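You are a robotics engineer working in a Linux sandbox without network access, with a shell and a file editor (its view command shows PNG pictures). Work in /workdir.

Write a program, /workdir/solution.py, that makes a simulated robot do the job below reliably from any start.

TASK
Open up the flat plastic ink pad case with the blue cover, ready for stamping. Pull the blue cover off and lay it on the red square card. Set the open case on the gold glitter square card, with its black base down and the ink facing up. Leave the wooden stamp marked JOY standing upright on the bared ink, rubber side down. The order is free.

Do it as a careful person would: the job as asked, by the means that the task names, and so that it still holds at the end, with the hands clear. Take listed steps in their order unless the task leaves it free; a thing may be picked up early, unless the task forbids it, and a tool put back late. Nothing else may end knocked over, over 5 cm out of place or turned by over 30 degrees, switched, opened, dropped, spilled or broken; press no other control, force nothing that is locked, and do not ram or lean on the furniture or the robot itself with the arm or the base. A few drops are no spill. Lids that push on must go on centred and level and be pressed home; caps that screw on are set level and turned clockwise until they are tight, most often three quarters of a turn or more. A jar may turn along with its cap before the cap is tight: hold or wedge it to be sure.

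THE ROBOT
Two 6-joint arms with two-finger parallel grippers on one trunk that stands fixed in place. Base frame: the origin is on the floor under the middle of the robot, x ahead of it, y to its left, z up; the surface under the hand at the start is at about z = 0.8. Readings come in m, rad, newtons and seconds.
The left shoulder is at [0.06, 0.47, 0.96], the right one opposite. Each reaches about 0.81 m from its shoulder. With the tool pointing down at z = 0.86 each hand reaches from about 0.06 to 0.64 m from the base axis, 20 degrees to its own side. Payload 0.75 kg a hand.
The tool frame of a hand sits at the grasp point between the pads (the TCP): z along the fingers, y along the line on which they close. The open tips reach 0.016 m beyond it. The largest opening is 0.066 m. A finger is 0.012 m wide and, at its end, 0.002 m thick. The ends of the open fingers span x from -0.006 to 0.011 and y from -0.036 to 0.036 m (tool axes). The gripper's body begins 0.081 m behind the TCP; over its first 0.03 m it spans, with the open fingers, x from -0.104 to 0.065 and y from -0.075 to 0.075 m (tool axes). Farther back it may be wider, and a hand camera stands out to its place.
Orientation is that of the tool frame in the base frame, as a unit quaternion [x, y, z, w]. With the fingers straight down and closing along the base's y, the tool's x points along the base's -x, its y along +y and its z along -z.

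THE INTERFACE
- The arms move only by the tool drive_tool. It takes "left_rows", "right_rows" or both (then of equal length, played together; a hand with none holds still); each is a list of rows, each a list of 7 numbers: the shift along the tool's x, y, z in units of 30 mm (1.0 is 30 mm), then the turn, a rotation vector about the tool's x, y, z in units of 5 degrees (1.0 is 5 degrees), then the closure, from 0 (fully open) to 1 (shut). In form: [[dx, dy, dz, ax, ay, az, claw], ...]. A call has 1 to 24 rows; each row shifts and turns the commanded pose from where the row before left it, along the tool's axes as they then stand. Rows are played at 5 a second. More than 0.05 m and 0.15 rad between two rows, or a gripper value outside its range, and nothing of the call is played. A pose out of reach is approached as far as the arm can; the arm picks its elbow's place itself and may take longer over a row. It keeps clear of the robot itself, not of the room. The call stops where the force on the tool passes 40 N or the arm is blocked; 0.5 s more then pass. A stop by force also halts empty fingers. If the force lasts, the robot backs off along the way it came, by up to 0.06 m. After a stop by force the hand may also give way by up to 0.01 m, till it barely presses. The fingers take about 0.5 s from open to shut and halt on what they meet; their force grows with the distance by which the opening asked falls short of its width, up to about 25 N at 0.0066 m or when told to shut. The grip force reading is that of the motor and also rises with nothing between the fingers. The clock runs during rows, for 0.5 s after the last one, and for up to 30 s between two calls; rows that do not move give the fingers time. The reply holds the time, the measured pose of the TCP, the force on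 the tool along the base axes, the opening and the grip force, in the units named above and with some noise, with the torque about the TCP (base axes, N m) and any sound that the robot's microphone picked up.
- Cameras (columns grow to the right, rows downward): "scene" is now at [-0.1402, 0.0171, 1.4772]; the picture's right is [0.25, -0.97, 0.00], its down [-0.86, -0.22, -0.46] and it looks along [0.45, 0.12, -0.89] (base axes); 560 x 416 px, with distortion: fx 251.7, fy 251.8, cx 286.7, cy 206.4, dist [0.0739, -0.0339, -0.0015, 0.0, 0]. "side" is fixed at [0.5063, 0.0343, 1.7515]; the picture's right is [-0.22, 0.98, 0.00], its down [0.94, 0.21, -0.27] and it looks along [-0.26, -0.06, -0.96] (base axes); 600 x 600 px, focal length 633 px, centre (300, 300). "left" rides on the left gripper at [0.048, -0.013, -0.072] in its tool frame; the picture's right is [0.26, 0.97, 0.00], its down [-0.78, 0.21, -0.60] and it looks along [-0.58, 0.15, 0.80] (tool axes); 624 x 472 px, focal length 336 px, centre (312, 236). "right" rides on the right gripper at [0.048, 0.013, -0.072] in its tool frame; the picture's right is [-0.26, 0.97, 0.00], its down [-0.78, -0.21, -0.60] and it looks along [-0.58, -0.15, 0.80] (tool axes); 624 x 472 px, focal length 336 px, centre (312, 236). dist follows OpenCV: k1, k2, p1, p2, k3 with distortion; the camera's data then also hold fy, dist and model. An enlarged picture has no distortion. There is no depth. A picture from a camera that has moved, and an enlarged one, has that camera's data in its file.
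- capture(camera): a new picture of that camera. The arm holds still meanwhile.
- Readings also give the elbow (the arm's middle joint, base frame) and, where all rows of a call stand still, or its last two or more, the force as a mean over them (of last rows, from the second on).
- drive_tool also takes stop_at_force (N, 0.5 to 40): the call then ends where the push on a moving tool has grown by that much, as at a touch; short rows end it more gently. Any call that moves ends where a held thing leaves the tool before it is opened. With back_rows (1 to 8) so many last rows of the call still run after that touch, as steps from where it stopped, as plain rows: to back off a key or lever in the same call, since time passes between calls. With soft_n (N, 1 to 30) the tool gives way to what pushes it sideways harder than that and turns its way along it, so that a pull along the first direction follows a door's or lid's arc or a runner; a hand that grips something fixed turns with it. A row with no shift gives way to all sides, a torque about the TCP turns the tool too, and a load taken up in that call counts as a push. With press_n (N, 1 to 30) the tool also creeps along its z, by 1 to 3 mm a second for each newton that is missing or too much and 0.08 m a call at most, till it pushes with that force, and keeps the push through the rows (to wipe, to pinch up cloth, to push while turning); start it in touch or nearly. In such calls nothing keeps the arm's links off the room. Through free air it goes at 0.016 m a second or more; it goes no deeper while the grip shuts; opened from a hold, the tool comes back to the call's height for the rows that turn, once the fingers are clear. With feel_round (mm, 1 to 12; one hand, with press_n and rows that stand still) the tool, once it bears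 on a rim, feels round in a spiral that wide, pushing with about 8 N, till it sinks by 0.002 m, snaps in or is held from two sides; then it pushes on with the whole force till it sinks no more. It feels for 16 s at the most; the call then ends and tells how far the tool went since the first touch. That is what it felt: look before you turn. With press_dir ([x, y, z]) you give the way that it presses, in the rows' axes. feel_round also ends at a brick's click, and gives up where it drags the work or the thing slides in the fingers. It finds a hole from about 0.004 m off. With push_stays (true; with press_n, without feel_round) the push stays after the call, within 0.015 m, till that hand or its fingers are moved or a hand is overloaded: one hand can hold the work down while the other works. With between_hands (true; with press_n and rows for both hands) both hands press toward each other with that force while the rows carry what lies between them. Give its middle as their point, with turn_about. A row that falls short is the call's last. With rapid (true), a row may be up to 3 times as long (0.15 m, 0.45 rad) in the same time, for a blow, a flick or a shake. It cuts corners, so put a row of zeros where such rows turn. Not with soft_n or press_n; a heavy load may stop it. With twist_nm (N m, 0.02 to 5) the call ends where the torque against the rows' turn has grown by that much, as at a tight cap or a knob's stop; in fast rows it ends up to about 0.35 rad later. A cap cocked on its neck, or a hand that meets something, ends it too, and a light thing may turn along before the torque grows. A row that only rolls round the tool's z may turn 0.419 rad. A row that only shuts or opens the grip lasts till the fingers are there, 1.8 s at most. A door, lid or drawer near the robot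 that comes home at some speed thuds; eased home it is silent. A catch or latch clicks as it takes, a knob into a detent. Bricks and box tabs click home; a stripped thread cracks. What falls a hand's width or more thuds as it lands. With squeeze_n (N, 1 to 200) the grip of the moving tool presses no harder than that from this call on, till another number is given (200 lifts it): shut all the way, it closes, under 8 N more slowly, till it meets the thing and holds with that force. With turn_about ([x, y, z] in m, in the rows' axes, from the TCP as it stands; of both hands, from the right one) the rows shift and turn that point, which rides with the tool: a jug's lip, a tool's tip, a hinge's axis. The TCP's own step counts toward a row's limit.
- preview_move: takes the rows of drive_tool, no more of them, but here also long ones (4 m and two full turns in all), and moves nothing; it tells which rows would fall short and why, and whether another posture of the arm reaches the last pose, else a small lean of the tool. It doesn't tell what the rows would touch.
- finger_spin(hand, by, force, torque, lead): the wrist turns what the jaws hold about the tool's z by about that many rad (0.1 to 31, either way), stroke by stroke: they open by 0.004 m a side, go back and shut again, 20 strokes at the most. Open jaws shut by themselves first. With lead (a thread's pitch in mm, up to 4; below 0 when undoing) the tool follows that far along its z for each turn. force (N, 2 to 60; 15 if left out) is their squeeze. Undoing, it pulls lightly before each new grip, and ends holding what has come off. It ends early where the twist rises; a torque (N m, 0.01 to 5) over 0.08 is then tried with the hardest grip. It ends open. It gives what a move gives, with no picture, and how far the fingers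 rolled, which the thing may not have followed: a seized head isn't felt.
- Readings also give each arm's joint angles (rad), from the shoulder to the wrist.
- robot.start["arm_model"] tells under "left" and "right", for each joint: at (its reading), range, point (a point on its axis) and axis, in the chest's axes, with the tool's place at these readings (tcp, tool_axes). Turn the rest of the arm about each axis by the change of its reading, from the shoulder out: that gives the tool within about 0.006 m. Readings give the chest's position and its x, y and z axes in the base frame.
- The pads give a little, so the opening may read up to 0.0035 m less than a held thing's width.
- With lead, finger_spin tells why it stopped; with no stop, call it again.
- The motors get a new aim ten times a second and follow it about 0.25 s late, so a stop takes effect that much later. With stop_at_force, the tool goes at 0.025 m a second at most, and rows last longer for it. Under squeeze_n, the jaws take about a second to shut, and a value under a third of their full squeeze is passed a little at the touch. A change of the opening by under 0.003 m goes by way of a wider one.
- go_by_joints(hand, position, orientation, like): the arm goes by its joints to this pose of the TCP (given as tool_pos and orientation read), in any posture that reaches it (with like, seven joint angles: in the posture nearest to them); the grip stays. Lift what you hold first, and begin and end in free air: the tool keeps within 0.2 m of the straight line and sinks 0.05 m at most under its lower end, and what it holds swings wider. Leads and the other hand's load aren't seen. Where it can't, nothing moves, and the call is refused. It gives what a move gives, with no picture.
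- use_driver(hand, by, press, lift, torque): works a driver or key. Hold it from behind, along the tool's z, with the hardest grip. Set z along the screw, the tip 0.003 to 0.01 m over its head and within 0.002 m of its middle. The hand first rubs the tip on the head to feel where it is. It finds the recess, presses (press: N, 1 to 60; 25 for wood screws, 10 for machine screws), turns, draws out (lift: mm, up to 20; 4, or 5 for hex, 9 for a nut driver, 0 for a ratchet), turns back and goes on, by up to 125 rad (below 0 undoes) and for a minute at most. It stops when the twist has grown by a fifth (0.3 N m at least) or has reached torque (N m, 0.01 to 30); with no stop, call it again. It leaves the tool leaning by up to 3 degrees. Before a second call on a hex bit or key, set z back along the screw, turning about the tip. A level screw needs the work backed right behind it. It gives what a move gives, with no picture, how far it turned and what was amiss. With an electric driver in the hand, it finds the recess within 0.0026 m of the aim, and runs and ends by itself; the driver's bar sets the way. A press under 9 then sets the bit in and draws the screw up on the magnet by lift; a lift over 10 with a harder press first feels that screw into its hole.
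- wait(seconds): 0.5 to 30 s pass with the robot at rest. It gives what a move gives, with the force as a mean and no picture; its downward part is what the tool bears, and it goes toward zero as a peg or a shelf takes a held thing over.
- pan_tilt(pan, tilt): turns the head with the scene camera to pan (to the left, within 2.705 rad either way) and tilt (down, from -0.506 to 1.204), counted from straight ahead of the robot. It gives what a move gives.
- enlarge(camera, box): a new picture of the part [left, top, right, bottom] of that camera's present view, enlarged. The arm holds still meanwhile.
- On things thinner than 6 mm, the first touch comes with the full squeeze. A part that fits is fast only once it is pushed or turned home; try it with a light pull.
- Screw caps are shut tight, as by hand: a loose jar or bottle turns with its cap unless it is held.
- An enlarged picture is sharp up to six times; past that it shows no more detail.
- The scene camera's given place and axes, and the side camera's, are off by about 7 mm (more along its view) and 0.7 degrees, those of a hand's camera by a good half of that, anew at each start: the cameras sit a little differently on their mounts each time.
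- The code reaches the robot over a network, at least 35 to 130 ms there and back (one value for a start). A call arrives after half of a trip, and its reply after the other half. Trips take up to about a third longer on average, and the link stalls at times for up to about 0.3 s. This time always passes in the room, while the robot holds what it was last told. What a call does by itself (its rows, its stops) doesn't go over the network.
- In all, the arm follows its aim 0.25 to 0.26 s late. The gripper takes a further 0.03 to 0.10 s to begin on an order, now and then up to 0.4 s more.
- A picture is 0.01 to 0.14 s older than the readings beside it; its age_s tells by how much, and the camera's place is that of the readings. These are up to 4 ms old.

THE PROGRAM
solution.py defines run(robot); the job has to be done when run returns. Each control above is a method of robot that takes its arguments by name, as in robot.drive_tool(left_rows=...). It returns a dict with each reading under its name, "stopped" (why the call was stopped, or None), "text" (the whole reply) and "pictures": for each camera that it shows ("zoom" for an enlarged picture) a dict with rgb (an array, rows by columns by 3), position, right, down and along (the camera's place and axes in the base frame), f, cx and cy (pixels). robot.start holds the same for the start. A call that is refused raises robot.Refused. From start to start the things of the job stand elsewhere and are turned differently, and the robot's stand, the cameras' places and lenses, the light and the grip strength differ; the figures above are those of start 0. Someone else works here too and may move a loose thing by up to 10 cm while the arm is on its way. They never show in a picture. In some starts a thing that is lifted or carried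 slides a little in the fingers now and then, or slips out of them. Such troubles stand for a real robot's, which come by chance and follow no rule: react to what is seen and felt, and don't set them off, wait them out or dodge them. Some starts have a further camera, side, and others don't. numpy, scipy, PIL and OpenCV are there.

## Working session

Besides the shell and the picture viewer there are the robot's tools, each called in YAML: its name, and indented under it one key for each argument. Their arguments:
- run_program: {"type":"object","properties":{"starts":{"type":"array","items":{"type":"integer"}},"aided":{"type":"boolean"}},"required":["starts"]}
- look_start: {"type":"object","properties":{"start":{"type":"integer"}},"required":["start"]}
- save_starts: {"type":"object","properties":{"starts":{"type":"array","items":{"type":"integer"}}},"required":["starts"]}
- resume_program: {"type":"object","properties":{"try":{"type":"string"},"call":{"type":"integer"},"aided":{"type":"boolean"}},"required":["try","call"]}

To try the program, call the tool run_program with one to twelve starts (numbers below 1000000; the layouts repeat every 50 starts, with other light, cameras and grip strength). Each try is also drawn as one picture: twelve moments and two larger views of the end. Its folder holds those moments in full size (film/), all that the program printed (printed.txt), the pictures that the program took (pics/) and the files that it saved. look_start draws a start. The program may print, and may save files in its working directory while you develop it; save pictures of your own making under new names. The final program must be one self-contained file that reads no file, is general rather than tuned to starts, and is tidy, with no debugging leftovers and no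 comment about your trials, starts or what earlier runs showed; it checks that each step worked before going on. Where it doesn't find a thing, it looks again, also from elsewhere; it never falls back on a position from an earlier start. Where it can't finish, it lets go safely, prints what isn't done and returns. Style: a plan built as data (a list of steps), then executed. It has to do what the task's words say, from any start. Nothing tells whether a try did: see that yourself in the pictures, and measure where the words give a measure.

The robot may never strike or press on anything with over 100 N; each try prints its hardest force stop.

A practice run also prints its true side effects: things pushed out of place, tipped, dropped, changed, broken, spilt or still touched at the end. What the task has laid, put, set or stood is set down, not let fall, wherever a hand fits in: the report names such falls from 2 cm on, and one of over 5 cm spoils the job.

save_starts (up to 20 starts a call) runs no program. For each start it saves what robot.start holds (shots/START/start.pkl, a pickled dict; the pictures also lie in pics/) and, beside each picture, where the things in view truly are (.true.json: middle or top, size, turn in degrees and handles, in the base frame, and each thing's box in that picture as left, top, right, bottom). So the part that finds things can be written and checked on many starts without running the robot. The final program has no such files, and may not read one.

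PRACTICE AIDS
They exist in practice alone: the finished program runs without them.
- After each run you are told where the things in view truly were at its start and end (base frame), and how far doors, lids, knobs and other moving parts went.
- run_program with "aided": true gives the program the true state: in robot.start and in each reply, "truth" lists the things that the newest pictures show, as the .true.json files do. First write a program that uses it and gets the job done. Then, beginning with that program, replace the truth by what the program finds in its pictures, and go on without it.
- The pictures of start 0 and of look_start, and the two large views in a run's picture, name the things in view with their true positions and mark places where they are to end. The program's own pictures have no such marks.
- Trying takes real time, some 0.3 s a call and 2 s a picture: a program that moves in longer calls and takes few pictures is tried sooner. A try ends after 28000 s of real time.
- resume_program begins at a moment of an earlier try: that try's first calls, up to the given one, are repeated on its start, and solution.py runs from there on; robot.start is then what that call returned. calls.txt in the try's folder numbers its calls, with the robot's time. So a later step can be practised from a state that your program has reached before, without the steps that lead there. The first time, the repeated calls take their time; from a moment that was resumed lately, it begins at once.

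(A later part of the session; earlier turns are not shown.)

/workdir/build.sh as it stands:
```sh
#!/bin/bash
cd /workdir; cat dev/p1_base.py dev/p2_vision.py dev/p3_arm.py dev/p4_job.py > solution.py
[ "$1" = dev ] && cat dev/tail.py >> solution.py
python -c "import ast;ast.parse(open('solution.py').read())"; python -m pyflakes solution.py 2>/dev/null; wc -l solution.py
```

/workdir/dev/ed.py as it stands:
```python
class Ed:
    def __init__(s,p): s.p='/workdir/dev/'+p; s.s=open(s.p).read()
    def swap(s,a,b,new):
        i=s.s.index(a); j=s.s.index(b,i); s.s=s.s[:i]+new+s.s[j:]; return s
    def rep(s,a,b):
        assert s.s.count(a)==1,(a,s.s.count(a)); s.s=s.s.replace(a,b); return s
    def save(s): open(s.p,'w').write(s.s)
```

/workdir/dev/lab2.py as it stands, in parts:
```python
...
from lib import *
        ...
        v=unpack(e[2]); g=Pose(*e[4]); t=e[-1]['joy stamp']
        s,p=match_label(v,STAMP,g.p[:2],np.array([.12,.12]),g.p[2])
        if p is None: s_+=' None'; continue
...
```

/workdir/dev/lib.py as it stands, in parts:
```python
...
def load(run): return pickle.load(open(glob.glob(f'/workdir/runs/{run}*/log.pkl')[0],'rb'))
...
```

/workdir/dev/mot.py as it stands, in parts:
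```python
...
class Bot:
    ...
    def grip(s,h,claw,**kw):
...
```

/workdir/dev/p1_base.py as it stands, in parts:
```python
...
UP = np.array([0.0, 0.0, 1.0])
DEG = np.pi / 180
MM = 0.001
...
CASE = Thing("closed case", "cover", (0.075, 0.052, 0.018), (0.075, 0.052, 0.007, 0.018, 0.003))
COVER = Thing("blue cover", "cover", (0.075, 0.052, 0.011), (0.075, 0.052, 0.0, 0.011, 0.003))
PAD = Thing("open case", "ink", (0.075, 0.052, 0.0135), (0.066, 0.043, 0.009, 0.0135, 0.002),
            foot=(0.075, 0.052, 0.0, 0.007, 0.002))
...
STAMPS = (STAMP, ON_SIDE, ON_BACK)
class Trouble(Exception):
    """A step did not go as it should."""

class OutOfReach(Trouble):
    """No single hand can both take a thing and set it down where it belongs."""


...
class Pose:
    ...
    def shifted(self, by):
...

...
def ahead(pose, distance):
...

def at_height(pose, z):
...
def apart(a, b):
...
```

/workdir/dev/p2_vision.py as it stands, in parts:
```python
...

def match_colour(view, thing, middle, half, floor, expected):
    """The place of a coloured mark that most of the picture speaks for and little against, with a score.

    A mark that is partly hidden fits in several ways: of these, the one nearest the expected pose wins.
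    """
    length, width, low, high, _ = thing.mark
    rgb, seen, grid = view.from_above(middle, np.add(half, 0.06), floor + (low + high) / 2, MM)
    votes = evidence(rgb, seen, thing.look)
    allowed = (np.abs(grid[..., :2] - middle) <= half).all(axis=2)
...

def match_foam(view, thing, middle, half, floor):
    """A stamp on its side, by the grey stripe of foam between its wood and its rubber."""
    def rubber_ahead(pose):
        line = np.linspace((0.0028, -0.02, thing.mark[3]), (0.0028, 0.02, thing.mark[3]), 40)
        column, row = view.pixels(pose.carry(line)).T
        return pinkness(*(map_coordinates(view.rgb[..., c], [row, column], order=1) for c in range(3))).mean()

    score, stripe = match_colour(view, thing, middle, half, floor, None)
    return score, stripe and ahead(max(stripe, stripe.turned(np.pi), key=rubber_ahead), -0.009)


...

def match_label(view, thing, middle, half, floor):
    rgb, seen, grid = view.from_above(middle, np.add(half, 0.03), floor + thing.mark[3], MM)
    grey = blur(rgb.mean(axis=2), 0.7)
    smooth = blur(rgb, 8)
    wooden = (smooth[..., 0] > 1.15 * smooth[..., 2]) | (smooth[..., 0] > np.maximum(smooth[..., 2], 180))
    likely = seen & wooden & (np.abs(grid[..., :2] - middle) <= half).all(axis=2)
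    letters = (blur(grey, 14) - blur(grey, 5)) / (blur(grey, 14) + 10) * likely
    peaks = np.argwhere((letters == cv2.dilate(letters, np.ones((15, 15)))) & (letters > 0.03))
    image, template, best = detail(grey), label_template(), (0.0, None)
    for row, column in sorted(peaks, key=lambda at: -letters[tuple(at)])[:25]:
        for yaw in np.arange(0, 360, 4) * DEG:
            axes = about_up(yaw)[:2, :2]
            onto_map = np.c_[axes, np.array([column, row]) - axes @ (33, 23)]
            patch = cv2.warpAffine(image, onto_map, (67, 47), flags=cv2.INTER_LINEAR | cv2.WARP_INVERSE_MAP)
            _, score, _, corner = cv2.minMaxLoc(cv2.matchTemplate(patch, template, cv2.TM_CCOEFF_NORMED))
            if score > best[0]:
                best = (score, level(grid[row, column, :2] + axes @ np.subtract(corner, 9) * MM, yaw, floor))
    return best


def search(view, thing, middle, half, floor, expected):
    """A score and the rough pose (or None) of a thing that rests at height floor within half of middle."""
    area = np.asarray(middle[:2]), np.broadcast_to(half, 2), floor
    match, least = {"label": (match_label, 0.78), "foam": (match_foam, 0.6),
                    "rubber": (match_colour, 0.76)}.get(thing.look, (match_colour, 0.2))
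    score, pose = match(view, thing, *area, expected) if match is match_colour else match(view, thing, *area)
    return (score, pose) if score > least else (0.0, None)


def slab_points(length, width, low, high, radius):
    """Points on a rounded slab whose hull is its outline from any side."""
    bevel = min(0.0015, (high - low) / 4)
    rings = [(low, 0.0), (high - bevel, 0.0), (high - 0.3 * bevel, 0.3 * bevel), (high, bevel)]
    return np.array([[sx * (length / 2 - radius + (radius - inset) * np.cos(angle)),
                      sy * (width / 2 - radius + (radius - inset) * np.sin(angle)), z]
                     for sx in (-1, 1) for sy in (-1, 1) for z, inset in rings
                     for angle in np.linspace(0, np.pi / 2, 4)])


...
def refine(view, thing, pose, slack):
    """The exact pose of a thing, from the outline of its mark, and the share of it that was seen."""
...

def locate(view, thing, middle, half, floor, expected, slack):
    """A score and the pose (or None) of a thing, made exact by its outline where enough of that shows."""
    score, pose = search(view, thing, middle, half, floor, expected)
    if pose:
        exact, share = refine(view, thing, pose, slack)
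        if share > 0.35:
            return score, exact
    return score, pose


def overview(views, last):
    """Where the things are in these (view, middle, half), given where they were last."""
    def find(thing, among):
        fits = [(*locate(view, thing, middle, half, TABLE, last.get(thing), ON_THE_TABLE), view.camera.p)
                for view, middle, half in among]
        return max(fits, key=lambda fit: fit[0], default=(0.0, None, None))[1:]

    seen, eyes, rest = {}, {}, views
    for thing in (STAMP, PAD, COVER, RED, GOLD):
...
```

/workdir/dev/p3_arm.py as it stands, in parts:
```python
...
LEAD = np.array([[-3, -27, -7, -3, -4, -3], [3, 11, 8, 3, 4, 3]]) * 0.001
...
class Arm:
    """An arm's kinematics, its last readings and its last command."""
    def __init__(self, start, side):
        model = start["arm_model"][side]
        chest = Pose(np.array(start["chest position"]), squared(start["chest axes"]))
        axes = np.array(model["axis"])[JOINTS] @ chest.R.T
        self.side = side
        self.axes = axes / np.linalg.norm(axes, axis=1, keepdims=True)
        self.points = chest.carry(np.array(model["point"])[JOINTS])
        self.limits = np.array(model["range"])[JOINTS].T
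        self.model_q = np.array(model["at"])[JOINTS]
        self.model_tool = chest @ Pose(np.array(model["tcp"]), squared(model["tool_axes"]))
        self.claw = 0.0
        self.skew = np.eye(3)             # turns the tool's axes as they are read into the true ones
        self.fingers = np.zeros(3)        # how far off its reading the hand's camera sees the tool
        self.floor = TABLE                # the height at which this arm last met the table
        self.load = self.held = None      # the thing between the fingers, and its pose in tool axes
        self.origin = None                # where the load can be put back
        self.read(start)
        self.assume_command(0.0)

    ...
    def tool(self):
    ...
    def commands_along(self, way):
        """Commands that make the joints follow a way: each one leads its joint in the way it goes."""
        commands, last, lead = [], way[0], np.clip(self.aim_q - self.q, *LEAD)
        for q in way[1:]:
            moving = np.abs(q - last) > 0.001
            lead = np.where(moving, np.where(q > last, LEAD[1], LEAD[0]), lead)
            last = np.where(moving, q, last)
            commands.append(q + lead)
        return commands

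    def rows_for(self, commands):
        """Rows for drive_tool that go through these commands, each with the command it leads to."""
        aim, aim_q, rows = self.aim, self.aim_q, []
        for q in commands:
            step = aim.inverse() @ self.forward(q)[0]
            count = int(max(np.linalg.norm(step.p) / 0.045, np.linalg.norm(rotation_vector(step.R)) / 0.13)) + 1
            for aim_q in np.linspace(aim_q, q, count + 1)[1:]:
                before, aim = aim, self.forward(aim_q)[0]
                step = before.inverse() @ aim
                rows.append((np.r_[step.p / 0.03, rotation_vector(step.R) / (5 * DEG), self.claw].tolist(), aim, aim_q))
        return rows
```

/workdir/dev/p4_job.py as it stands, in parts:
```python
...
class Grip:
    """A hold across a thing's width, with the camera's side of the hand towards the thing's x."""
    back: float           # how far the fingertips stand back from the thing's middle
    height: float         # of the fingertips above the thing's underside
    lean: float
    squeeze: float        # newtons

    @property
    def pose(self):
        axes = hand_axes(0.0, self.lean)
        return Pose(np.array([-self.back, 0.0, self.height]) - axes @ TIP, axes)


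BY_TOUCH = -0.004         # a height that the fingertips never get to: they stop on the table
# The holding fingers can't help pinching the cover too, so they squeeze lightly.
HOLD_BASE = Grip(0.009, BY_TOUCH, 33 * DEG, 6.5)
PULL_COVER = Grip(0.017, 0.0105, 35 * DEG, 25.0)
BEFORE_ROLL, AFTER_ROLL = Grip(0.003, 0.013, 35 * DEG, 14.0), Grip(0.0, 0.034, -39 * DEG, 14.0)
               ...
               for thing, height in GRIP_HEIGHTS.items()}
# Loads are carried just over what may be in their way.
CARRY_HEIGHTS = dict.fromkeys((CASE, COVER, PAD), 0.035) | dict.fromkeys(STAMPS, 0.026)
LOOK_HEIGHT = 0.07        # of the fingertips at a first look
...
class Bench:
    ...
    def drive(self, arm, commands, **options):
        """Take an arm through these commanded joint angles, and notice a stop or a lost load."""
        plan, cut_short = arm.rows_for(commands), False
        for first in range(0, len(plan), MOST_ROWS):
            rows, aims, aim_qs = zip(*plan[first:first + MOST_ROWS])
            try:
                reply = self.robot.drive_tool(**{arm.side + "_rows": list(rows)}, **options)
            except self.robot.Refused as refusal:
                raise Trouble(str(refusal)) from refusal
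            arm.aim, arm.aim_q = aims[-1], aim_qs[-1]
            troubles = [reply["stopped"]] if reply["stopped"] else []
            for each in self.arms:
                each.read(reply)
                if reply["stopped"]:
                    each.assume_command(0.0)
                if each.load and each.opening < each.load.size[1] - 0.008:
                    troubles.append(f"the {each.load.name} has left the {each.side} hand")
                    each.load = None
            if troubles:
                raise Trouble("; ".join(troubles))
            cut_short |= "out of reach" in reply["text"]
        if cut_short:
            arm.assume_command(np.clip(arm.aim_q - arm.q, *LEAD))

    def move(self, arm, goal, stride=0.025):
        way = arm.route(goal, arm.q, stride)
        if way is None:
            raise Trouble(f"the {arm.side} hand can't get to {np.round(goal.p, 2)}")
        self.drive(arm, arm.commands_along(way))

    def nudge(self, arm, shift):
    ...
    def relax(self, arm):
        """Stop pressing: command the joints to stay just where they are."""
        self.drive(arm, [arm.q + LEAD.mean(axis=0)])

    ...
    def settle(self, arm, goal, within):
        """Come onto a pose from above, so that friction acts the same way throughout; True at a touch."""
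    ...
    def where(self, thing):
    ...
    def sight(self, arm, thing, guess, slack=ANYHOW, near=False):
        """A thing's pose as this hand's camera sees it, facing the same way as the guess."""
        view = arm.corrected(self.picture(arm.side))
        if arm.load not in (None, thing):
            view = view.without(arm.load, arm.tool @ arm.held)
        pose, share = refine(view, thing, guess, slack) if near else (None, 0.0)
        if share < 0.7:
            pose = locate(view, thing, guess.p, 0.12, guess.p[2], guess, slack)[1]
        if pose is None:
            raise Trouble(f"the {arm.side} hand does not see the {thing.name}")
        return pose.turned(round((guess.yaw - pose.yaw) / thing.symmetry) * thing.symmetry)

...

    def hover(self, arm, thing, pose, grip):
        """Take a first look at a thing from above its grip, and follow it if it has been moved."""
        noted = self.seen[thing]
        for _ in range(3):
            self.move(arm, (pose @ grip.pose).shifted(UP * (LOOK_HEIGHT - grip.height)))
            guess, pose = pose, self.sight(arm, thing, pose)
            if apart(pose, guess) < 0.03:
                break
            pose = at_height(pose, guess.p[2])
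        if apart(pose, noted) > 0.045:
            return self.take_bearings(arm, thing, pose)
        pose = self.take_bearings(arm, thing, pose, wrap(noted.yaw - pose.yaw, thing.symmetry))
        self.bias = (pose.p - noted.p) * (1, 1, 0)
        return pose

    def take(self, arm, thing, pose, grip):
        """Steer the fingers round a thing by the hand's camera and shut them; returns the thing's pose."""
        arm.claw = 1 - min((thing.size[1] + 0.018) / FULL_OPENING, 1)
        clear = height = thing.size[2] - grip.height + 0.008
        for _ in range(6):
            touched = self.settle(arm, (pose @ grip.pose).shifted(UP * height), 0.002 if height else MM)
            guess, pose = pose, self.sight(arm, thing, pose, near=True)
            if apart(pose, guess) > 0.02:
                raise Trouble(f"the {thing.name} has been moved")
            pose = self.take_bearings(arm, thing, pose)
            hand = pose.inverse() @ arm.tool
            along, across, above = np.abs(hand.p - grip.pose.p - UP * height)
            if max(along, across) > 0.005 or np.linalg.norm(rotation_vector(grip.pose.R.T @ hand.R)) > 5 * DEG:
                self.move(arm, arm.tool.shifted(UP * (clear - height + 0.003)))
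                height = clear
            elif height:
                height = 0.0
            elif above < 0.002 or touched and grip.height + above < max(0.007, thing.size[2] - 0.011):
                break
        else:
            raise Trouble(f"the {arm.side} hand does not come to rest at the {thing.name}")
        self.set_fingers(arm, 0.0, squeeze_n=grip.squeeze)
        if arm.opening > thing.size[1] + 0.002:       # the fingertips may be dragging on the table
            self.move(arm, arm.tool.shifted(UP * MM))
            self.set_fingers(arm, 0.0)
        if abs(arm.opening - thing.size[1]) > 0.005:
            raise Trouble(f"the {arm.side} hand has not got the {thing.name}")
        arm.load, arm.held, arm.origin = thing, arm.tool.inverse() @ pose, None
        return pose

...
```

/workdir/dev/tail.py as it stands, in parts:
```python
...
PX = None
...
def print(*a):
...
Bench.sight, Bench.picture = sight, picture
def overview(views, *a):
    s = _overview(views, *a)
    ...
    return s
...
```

```bash
cd /workdir && python - <<'E'
import sys; sys.path.insert(0,'dev')
from ed import Ed
e=Ed('p2_vision.py')
e.swap('def search(view','def slab_points','')
e.swap('def locate(view, thing','def overview','''def locate(view, thing, middle, half, floor, expected, slack):
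    """A score and the pose (or None) of a thing that rests at height floor within half of middle.

    Its outline makes the pose exact, and backs a weak match that lies where the thing is expected.
    """
    match, least = {"label": (match_label, 0.64), "foam": (match_foam, 0.6),
                    "rubber": (match_colour, 0.76)}.get(thing.look, (match_colour, 0.2))
    score, pose = match(view, thing, np.asarray(middle[:2]), np.broadcast_to(half, 2), floor, expected)
    exact, share = refine(view, thing, pose, slack) if score > 0.65 * least else (None, 0.0)
    if score > least or share > 0.7 and expected and apart(exact, expected) < 0.06:
        return score, exact if share > 0.35 else pose
    return 0.0, None


''')
e.rep("def match_foam(view, thing, middle, half, floor):","def match_foam(view, thing, middle, half, floor, expected):")
e.rep("match_colour(view, thing, middle, half, floor, None)","match_colour(view, thing, middle, half, floor, expected)")
e.rep("def match_label(view, thing, middle, half, floor):\n",'def match_label(view, thing, middle, half, floor, expected):\n    """The place where the label fits best, among dark spots on wood and where it is expected, with a score."""\n')
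e.rep('''    for row, column in sorted(peaks, key=lambda at: -letters[tuple(at)])[:25]:
''','''    spots = sorted(peaks, key=lambda at: -letters[tuple(at)])[:25]
    if expected:
        spots += list(np.argwhere(np.abs(grid - expected.p)[..., :2].max(axis=2) < 0.6 * MM)[:1])
    for row, column in spots:
''')
e.save()

e=Ed('p3_arm.py')
e.rep("        self.claw = 0.0\n","        self.claw = 0.0\n        self.lead = LEAD.copy()\n")
e.rep("np.clip(self.aim_q - self.q, *LEAD)","np.clip(self.aim_q - self.q, *self.lead)")
e.rep("np.where(q > last, LEAD[1], LEAD[0])","np.where(q > last, self.lead[1], self.lead[0])")
e.rep('''    def rows_for(self''','''    def learn_lead(self, way):
        """After a way through free air, each joint that was still moving lags by the lead that it needs."""
        going = way[-1] - way[-2]
        shown = np.array([going < -0.003, going > 0.003])
        self.lead += 0.5 * shown * (np.clip(self.aim_q - self.q, LEAD - 0.02, LEAD + 0.02) - self.lead)

    def rows_for(self''')
e.save()

e=Ed('p4_job.py')
e.rep("np.clip(arm.aim_q - arm.q, *LEAD)","np.clip(arm.aim_q - arm.q, *arm.lead)")
e.rep("arm.q + LEAD.mean(axis=0)","arm.q + arm.lead.mean(axis=0)")
e.rep('''        self.drive(arm, arm.commands_along(way))
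''','''        long = np.linalg.norm(goal.p - arm.tool.p) > 0.018
        self.drive(arm, arm.commands_along(way))
        if long:
            arm.learn_lead(way)
''')
e.rep('''        if share < 0.7:
            pose = locate(view, thing, guess.p, 0.12, guess.p[2], guess, slack)[1]
''','''        if share < 0.7:
            pose = locate(view, thing, guess.p, 0.12, guess.p[2], guess, slack)[1] or (pose if share > 0.5 else None)
''')
e.swap('''        noted = self.seen[thing]
        for _ in range(3):''','''        if apart(pose, noted) > 0.045:''','''        noted = self.seen[thing]
        for _ in range(3):
            guess, pose = pose, self.look_down(arm, thing, pose, grip)
            if apart(pose, guess) < 0.03:
                break
            pose = at_height(pose, guess.p[2])
''')
e.rep('''    def hover(self''','''    def look_down(self, arm, thing, guess, grip):
        """Sight a thing from above its grip or, as glare or a finger may hide it there, from nearby."""
        for forward, higher in ((0.0, 0.0), (-0.04, 0.04), (0.04, 0.04)):
            with suppress(NotSeen):
                self.move(arm, (ahead(guess, forward) @ grip.pose).shifted(UP * (LOOK_HEIGHT + higher - grip.height)))
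                return self.sight(arm, thing, guess)
        raise NotSeen(f"the {arm.side} hand does not find the {thing.name}")

    def hover(self''')
e.rep('raise Trouble(f"the {arm.side} hand does not see the {thing.name}")','raise NotSeen(f"the {arm.side} hand does not see the {thing.name}")')
e.rep("dict.fromkeys(STAMPS, 0.026)","dict.fromkeys(STAMPS, 0.03)")
e.rep('''            along, across, above = np.abs(hand.p - grip.pose.p - UP * height)
            if max(along, across) > 0.005 or''','''            *aside, above = hand.p - grip.pose.p - UP * height
            if np.abs(aside).max() > 0.005 or''')
e.rep("elif above < 0.002 or touched and grip.height + above < max(0.007, thing.size[2] - 0.011):","elif -grip.play < above < (max(0.007, thing.size[2] - 0.011) - grip.height if touched else 0.002):")
e.rep("    squeeze: float        # newtons\n","    squeeze: float        # newtons\n    play: float = 0.006   # how much lower the fingertips may be\n")
e.rep("PULL_COVER = Grip(0.017, 0.0105, 35 * DEG, 25.0)","PULL_COVER = Grip(0.017, 0.0105, 35 * DEG, 25.0, play=0.002)")
e.save()
e=Ed('p1_base.py')
e.rep('''class OutOfReach(Trouble):''','''class NotSeen(Trouble):
    """A hand's camera does not show a thing."""


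class OutOfReach(Trouble):''')
e.save()
e=Ed('tail.py')
e.rep("def overview(views, *a):","""_learn = Arm.learn_lead
def learn(self, way):
    want = self.forward(way[-1])[0].p; going = way[-1] - way[-2]
    extra = np.where(going > 0, self.lead[1] - LEAD[1], self.lead[0] - LEAD[0])
    raw = self.forward(self.q - extra)[0].p
    PX.log.append(('lead', PX.n, self.side, self.reading.p - want, raw - want, want - self.forward(way[-2])[0].p, self.lead.copy()))
    _learn(self, way)
Arm.learn_lead = learn
def overview(views, *a):""")
e.save()
E
sed -i 's/match_label(v,STAMP,g.p\[:2\],np.array(\[.12,.12\]),g.p\[2\])/match_label(v,STAMP,g.p[:2],np.array([.12,.12]),g.p[2],g)/' dev/lab2.py; python dev/lab2.py 023_start2 016_start7 017_start8; ./build.sh dev; sed -n '/    def take(self/,/    def check_load/p' dev/p4_job.py
```

```text
023_start2:  0.90/1.0 0.89/1.0 0.89/1.0 0.88/1.0 0.89/1.0 0.49/0.8 0.56/0.5
016_start7:  0.41/0.5 0.86/1.0 0.88/0.9 0.90/1.0 0.83/1.0 0.63/1.0
017_start8:  0.92/1.0 0.49/0.4 0.92/1.0 0.91/1.0 0.92/1.0 0.87/1.0 0.83/0.9
1163 solution.py
    def take(self, arm, thing, pose, grip):
        """Steer the fingers round a thing by the hand's camera and shut them; returns the thing's pose."""
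        arm.claw = 1 - min((thing.size[1] + 0.018) / FULL_OPENING, 1)
        clear = height = thing.size[2] - grip.height + 0.008
        for _ in range(6):
            touched = self.settle(arm, (pose @ grip.pose).shifted(UP * height), 0.002 if height else MM)
            guess, pose = pose, self.sight(arm, thing, pose, near=True)
            if apart(pose, guess) > 0.02:
                raise Trouble(f"the {thing.name} has been moved")
            pose = self.take_bearings(arm, thing, pose)
            hand = pose.inverse() @ arm.tool
            *aside, above = hand.p - grip.pose.p - UP * height
            if np.abs(aside).max() > 0.005 or np.linalg.norm(rotation_vector(grip.pose.R.T @ hand.R)) > 5 * DEG:
                self.move(arm, arm.tool.shifted(UP * (clear - height + 0.003)))
                height = clear
            elif height:
                height = 0.0
            elif -grip.play < above < (max(0.007, thing.size[2] - 0.011) - grip.height if touched else 0.002):
                break
        else:
            raise Trouble(f"the {arm.side} hand does not come to rest at the {thing.name}")
        self.set_fingers(arm, 0.0, squeeze_n=grip.squeeze)
        if arm.opening > thing.size[1] + 0.002:       # the fingertips may be dragging on the table
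            self.move(arm, arm.tool.shifted(UP * MM))
            self.set_fingers(arm, 0.0)
        if abs(arm.opening - thing.size[1]) > 0.005:
            raise Trouble(f"the {arm.side} hand has not got the {thing.name}")
        arm.load, arm.held, arm.origin = thing, arm.tool.inverse() @ pose, None
        return pose

    def check_load(self, arm):
```

```bash
cd /workdir && python - <<'E'
import sys; sys.path.insert(0,'dev')
from ed import Ed
e=Ed('p4_job.py')
e.rep("    squeeze: float        # newtons\n    play: float = 0.006   # how much lower the fingertips may be\n","    squeeze: float        # newtons\n")
e.rep("    lean: float\n","    play: float           # by how much that height may be missed\n    lean: float\n")
e.swap("HOLD_BASE = Grip","# Loads are carried","""HOLD_BASE = Grip(0.009, BY_TOUCH, 0.011, 33 * DEG, 6.5)
PULL_COVER = Grip(0.017, 0.0105, 0.002, 35 * DEG, 25.0)
BEFORE_ROLL = Grip(0.003, 0.013, 0.006, 35 * DEG, 14.0)
AFTER_ROLL = replace(BEFORE_ROLL, height=0.034, lean=-39 * DEG)
CARRY_GRIPS = {thing: [Grip(0.002, height, play, lean * DEG, 18.0) for lean in (20, 32)]
               for things, height, play in (((CASE, COVER), 0.004, 0.003), ((PAD,), BY_TOUCH, 0.011),
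                                            (STAMPS, 0.007, 0.006)) for thing in things}
""")
e.rep("elif -grip.play < above < (max(0.007, thing.size[2] - 0.011) - grip.height if touched else 0.002):","elif abs(above) < grip.play:")
e.rep("            touched = self.settle(arm, (pose @ grip.pose)","            self.settle(arm, (pose @ grip.pose)")
e.save()
E
./build.sh dev
```

```text
1164 solution.py
```

resume_program:
  try: "023_start2"
  call: 425
  aided: true

```text
start 2: the program ran to its end; ended at 852 s after 194 calls; force stops 0; side effects: none; picture: runs/024_start2/film.png
truly, at the start (base frame, m): blue ink pad middle [0.42, 0.07, 0.807], turned -90.0 degrees; red square card middle [0.305, 0.23, 0.8], turned 24.0 degrees; gold glitter card middle [0.387, -0.061, 0.8], turned -83.0 degrees; joy stamp middle [0.298, -0.122, 0.813], turned -169.0 degrees; blue ink pad lid middle [0.42, 0.07, 0.812], turned -90.0 degrees; teal sparkle pen middle [0.477, -0.315, 0.806], turned 92.0 degrees; silver sparkle pen middle [0.514, -0.318, 0.806], turned 95.0 degrees; small acrylic block middle [0.562, 0.042, 0.809], turned -75.0 degrees; teal pen cap middle [0.479, -0.37, 0.806], turned 92.0 degrees; medium silver snowflake middle [0.577, 0.052, 0.804], turned -88.0 degrees; gold sparkle pen middle [0.551, -0.322, 0.806], turned 98.0 degrees; large acrylic block middle [0.505, 0.325, 0.806], turned -82.0 degrees; silver pen cap middle [0.519, -0.374, 0.806], turned 95.0 degrees; glue nozzle middle [0.617, 0.062, 0.816], turned -5.0 degrees; fine-tip glue bottle middle [0.614, 0.022, 0.816], turned -5.0 degrees; wax picker middle [0.585, -0.297, 0.804], turned -3.0 degrees
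truly, at the end (base frame, m): blue ink pad middle [0.392, -0.059, 0.807], turned -83.0 degrees; red square card middle [0.305, 0.231, 0.8], turned 25.0 degrees; gold glitter card middle [0.389, -0.059, 0.8], turned -83.0 degrees; joy stamp middle [0.393, -0.057, 0.827], turned -83.0 degrees; teal sparkle pen middle [0.477, -0.315, 0.806], turned 92.0 degrees; teal pen cap middle [0.479, -0.37, 0.806], turned 92.0 degrees; large acrylic block middle [0.505, 0.325, 0.806], turned -82.0 degrees; silver sparkle pen middle [0.514, -0.318, 0.806], turned 95.0 degrees; blue ink pad lid middle [0.307, 0.231, 0.806], turned -155.0 degrees; silver pen cap middle [0.519, -0.374, 0.806], turned 95.0 degrees; gold sparkle pen middle [0.551, -0.322, 0.806], turned 98.0 degrees; gold pen cap middle [0.558, -0.377, 0.806], turned 98.0 degrees; medium snowflake die middle [0.495, -0.475, 0.8], turned -90.0 degrees; white background card middle [0.52, 0.45, 0.8], turned -94.0 degrees; wax picker middle [0.585, -0.297, 0.804], turned -3.0 degrees; red stopper pin middle [0.548, -0.195, 0.802], turned -165.0 degrees
Step: set the open case on the gold card
Trouble: the left hand does not come to rest at the JOY stamp
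Step: set the open case on the gold card
Trouble: the left hand does not come to rest at the JOY stamp
Step: set the open case on the gold card
Step: set the open case on the gold card
Step: stand the JOY stamp on the ink
Trouble: the right hand does not see the JOY stamp
Step: stand the JOY stamp on the ink
All done.
RESULT blue ink pad lid [2. 0. 6.] yaw 0 tilt 0
RESULT blue ink pad [3. 0. 7.] yaw 0 tilt 0
RESULT joy stamp [ 1.  2. 20.] yaw 0 tilt 0
```

```bash
cd /workdir && grep -E "^ *[0-9]+ " runs/024_start2/trace.txt | grep -E "SEE|Trouble|Step" | cut -c1-150 | head -42; cat > dev/leads.py <<'E'
import sys; sys.path.insert(0,'/workdir/dev')
from lib import *
for run in sys.argv[1:]:
    L=[e for e in load(run) if e[0]=='lead']
    a=np.array([e[3] for e in L])*1000; b=np.array([e[4] for e in L])*1000; down=np.array([e[5][2]<-0.004 for e in L])
    f=lambda x: 'xy %.1f z %.1f (mean %.1f, min %.1f)'%(np.sqrt((x[:,:2]**2).sum(1).mean()),np.sqrt((x[:,2]**2).mean()),x[:,2].mean(),x[:,2].min())
    print(run,len(L),'all: learnt',f(a),'| fixed',f(b),'|| down: learnt',f(a[down]),'| fixed',f(b[down]))
E
python dev/leads.py 024
```

```text
  9 Step: set the open case on the gold card
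 11 SEE l JOY stamp None | off None | true [387, -58, 821] y-85 t23
 13 SEE l JOY stamp [387.4 -60.9 814. ] yaw -80.0 tilt [-2.2  4.6] | off [ 1.2  0.9 14. ] | true [387, -58, 821] y-85 t23
 15 SEE l JOY stamp [392.  -60.8 812.4] yaw -70.9 tilt [-2.2 21. ] | off [  2.6 -10.3   2.6] | true [387, -58, 821] y-85 t23
 20 SEE l JOY stamp [395.6 -49.3 809. ] yaw -70.5 tilt [-1.4  8.1] | off [ 3.5 11.5 -3.5] | true [387, -58, 821] y-85 t23
 24 SEE l JOY stamp [394.8 -58.5 812.1] yaw -70.6 tilt [-1.4 20.2] | off [-0.7 -9.2  3.1] | true [387, -58, 821] y-85 t23
 27 SEE l JOY stamp [396.4 -54.8 810. ] yaw -70.2 tilt [-0.7 20.2] | off [ 1.6  3.8 -2.1] | true [387, -58, 821] y-85 t23
 31 SEE l JOY stamp [396.7 -55.1 809.7] yaw -70.3 tilt [-0.6 19.9] | off [ 0.3 -0.4 -0.3] | true [387, -58, 821] y-85 t23
 34 SEE l JOY stamp [397.1 -55.1 810.4] yaw -70.2 tilt [-0.7 19.9] | off [0.4 0.  0.7] | true [387, -58, 821] y-85 t23
 35 Trouble: the left hand does not come to rest at the JOY stamp
 42 Step: set the open case on the gold card
 44 SEE l JOY stamp [388.1 -53.1 805.8] yaw -71.5 tilt [ 1.3 -1.9] | off [-1.9 -2.6  5.8] | true [387, -58, 821] y-85 t23
 47 SEE l JOY stamp [389.1 -54.7 805.3] yaw -75.9 tilt [ 0.3 -2. ] | off [ 0.4  1.1 -1.1] | true [387, -58, 821] y-85 t23
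 50 SEE l JOY stamp [391.5 -63.7 813.8] yaw -75.8 tilt [-3.  23.5] | off [ 2.  -7.2  8.3] | true [387, -58, 821] y-85 t23
 54 SEE l JOY stamp [395.7 -49.8 811.1] yaw -74.8 tilt [-0.9  5.1] | off [ 4.3 13.9 -2.8] | true [387, -58, 821] y-85 t23
 58 SEE l JOY stamp [390.5 -54.3 809. ] yaw -76.7 tilt [2.  1.8] | off [-4.5 -8.5 -1.7] | true [387, -58, 821] y-85 t23
 61 SEE l JOY stamp [390.  -54.3 807.5] yaw -76.5 tilt [2.  2.4] | off [-0.5 -0.1 -1.4] | true [387, -58, 821] y-85 t23
 64 SEE l JOY stamp [393.4 -60.8 812. ] yaw -75.5 tilt [ 0.1 19.4] | off [ 3.3 -6.4  4.5] | true [387, -58, 821] y-85 t23
 65 Trouble: the left hand does not come to rest at the JOY stamp
 72 Step: set the open case on the gold card
 74 SEE l JOY stamp [387.4 -51.4 804.8] yaw -75.9 tilt [ 1.2 -2.3] | off [-1.6  5.3  4.8] | true [387, -58, 821] y-85 t23
 77 SEE l JOY stamp [389.5 -55.1 806.3] yaw -76.4 tilt [ 0.8 -1.1] | off [ 0.5 -0.5  1.1] | true [387, -58, 821] y-85 t23
 80 SEE l JOY stamp [391.3 -55.9 807. ] yaw -76.1 tilt [0.  1.1] | off [1.  0.1 0.5] | true [387, -58, 821] y-85 t23
 83 SEE l JOY stamp [388.4 -61.5 837.3] yaw -76.7 tilt [-1.2 20.1] | off [-2.  -7.3  5.6] | true [386, -57, 845] y-85 t21
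 85 SEE l JOY stamp [339.8  39.9 835.7] yaw -89.5 tilt [-0.6  0.2] | off [0.3 0.  0.5] | true [342, 43, 847] y-98 t4
102 Step: set the open case on the gold card
104 SEE r open case [ 392.4 -104.6  797.1] yaw 96.5 tilt [-2.2 -1.9] | off [ 2.8  4.6 -2.9] | true [393, -108, 807] y-84 t0
107 SEE r open case [ 389.3 -106.7  797.1] yaw 95.8 tilt [0.2 0.8] | off [-0.2  0.6  0.6] | true [393, -108, 807] y-84 t0
112 SEE r open case [ 389.3 -105.8  797.4] yaw 95.9 tilt [0.3 0.3] | off [-0.1  0.4  0.2] | true [393, -108, 807] y-84 t0
115 SEE r open case [ 387.7 -107.2  826.8] yaw 95.7 tilt [0.5 1. ] | off [0.  0.3 0.1] | true [391, -110, 837] y-84 t1
117 SEE r gold card [384.1 -59.9 797.5] yaw 97.0 tilt [0. 0.] | off [1. 2. 0.] | true [388, -61, 800] y-83 t0
119 SEE r open case [383.1 -61.3 827.3] yaw 97.2 tilt [ 0.7 -0.4] | off [ 0.  -0.3  0.2] | true [387, -65, 836] y-83 t1
134 Step: stand the JOY stamp on the ink
136 SEE r JOY stamp [339.4  46.5 801.8] yaw 82.5 tilt [0.4 2.3] | off [2.2 3.  1.8] | true [343, 41, 813] y-97 t0
139 SEE r JOY stamp [337.8  49.2 802. ] yaw 83.4 tilt [ 2.2 -1.7] | off [-2.  -0.7 -0.4] | true [343, 41, 813] y-97 t0
142 SEE r JOY stamp [338.9  46.5 801. ] yaw 83.2 tilt [-1.1  0.8] | off [-0.8 -1.3 -0.8] | true [343, 41, 813] y-97 t0
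145 SEE r JOY stamp None | off None | true [341, 40, 819] y-96 t11
145 Trouble: the right hand does not see the JOY stamp
147 SEE r JOY stamp None | off None | true [342, 39, 819] y-97 t11
160 Step: stand the JOY stamp on the ink
162 SEE r JOY stamp [338.9  48.1 801.5] yaw 83.5 tilt [1.1 1.1] | off [ 1.  -0.9  1.5] | true [341, 40, 813] y-97 t0
165 SEE r JOY stamp [337.7  48.4 801. ] yaw 83.3 tilt [ 1.1 -2.6] | off [-2.9 -1.2 -0.7] | true [341, 40, 813] y-97 t0
024 44 all: learnt xy 1.9 z 5.1 (mean -2.7, min -15.1) | fixed xy 4.1 z 11.7 (mean -11.1, min -18.5) || down: learnt xy 2.3 z 4.2 (mean -2.5, min -13.6) | fixed xy 4.7 z 11.6 (mean -11.3, min -13.6)
```

```bash
cd /workdir; ls; ls runs | tail -20; wc -l dev/p*.py dev/tail.py; cat dev/p1_base.py
```

```text
build.sh
dev
mont.py
pics
runs
shots
solution.py
start0
tab.py
016_start5
016_start7
017_start10
017_start11
017_start12
017_start13
017_start14
017_start15
017_start8
017_start9
018_start0
018_start2
018_start4
018_start5
019_start15
020_start0
021_start2
022_start2
023_start2
024_start2
  133 dev/p1_base.py
  349 dev/p2_vision.py
  148 dev/p3_arm.py
  466 dev/p4_job.py
   21 dev/probe.py
   68 dev/tail.py
 1185 total
"""Open the ink pad: cover onto the red card, open case onto the gold card, JOY stamp onto the ink.

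The cover is a friction fit, so one hand holds the case down while the other pulls the cover off.
The head camera tells roughly where things are. Each hand then measures them with its own camera,
against its own fingertips, because the arms' readings are some millimetres and degrees off.
Lengths are in metres and angles in radians, in the base frame.
"""
from contextlib import suppress
from dataclasses import dataclass, replace
from itertools import product
from typing import Callable

import cv2
import numpy as np
from scipy.ndimage import map_coordinates
from scipy.spatial.transform import Rotation

TABLE = 0.8
UP = np.array([0.0, 0.0, 1.0])
DEG = np.pi / 180
MM = 0.001


@dataclass(frozen=True)
class Thing:
    """A loose thing. Its mark is the coloured part or the label by which the cameras know it."""
    name: str
    look: str             # "cover", "ink", "red", "gold", "label", "foam" or "rubber"
    size: tuple           # length, width, height
    mark: tuple           # a slab: length, width, lower and upper height, corner radius
    foot: tuple = None    # a dark slab under the mark, if that has the sharper outline

    @property
    def symmetry(self):
        """The least turn after which it has the same outline."""
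        return np.pi / 2 if self.size[0] == self.size[1] else np.pi


CASE = Thing("closed case", "cover", (0.075, 0.052, 0.018), (0.075, 0.052, 0.007, 0.018, 0.003))
COVER = Thing("blue cover", "cover", (0.075, 0.052, 0.011), (0.075, 0.052, 0.0, 0.011, 0.003))
PAD = Thing("open case", "ink", (0.075, 0.052, 0.0135), (0.066, 0.043, 0.009, 0.0135, 0.002),
            foot=(0.075, 0.052, 0.0, 0.007, 0.002))
STAMP = Thing("JOY stamp", "label", (0.050, 0.030, 0.026), (0.0455, 0.0256, 0.026, 0.026, 0.0018))
RED = Thing("red card", "red", (0.08, 0.08, 0.0), (0.08, 0.08, 0.0, 0.0, 0.0))
GOLD = Thing("gold card", "gold", (0.08, 0.08, 0.0), (0.08, 0.08, 0.0, 0.0, 0.0))

# The stamp once it has fallen over. A quarter roll towards x brings it nearer to standing.
ON_SIDE = Thing("stamp on its side", "foam", (0.026, 0.050, 0.030), (0.006, 0.051, 0.029, 0.029, 0.0))
ON_BACK = Thing("stamp on its back", "rubber", (0.030, 0.050, 0.026), (0.0265, 0.0465, 0.0255, 0.0255, 0.0))
STAMPS = (STAMP, ON_SIDE, ON_BACK)


class Trouble(Exception):
    """A step did not go as it should."""


class NotSeen(Trouble):
    """A hand's camera does not show a thing."""


class OutOfReach(Trouble):
    """No single hand can both take a thing and set it down where it belongs."""


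# ---------------------------------------------------------------- geometry

def rotation(vector):
    return Rotation.from_rotvec(vector).as_matrix()


def rotation_vector(matrix):
    return Rotation.from_matrix(matrix).as_rotvec()


def squared(axes):
    """The rotation whose columns are nearest to these three axes."""
    return Rotation.from_matrix(np.transpose(axes)).as_matrix()


def about_up(angle):
    return rotation(UP * angle)


def wrap(angle, period=2 * np.pi):
    return (angle + period / 2) % period - period / 2


@dataclass(frozen=True)
class Pose:
    """A place and axes. Things have theirs in the middle of their underside, x along their length."""
    p: np.ndarray
    R: np.ndarray

    def __matmul__(self, other):
        return Pose(self.p + self.R @ other.p, self.R @ other.R)

    def inverse(self):
        return Pose(-self.R.T @ self.p, self.R.T)

    def carry(self, points):
        return self.p + points @ self.R.T

    def shifted(self, by):
        return Pose(self.p + by, self.R)

    def turned(self, angle):
        return Pose(self.p, self.R @ about_up(angle))

    @property
    def yaw(self):
        return np.arctan2(self.R[1, 0], self.R[0, 0])

    @property
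    def tilt(self):
        return np.arccos(np.clip(self.R[2, 2], -1, 1))


def level(xy, yaw, z=TABLE):
    return Pose(np.array([xy[0], xy[1], z]), about_up(yaw))


def ahead(pose, distance):
    return pose.shifted(pose.R[:, 0] * distance)


def at_height(pose, z):
    return level(pose.p, pose.yaw, z)


def apart(a, b):
    return np.linalg.norm(a.p[:2] - b.p[:2])
```

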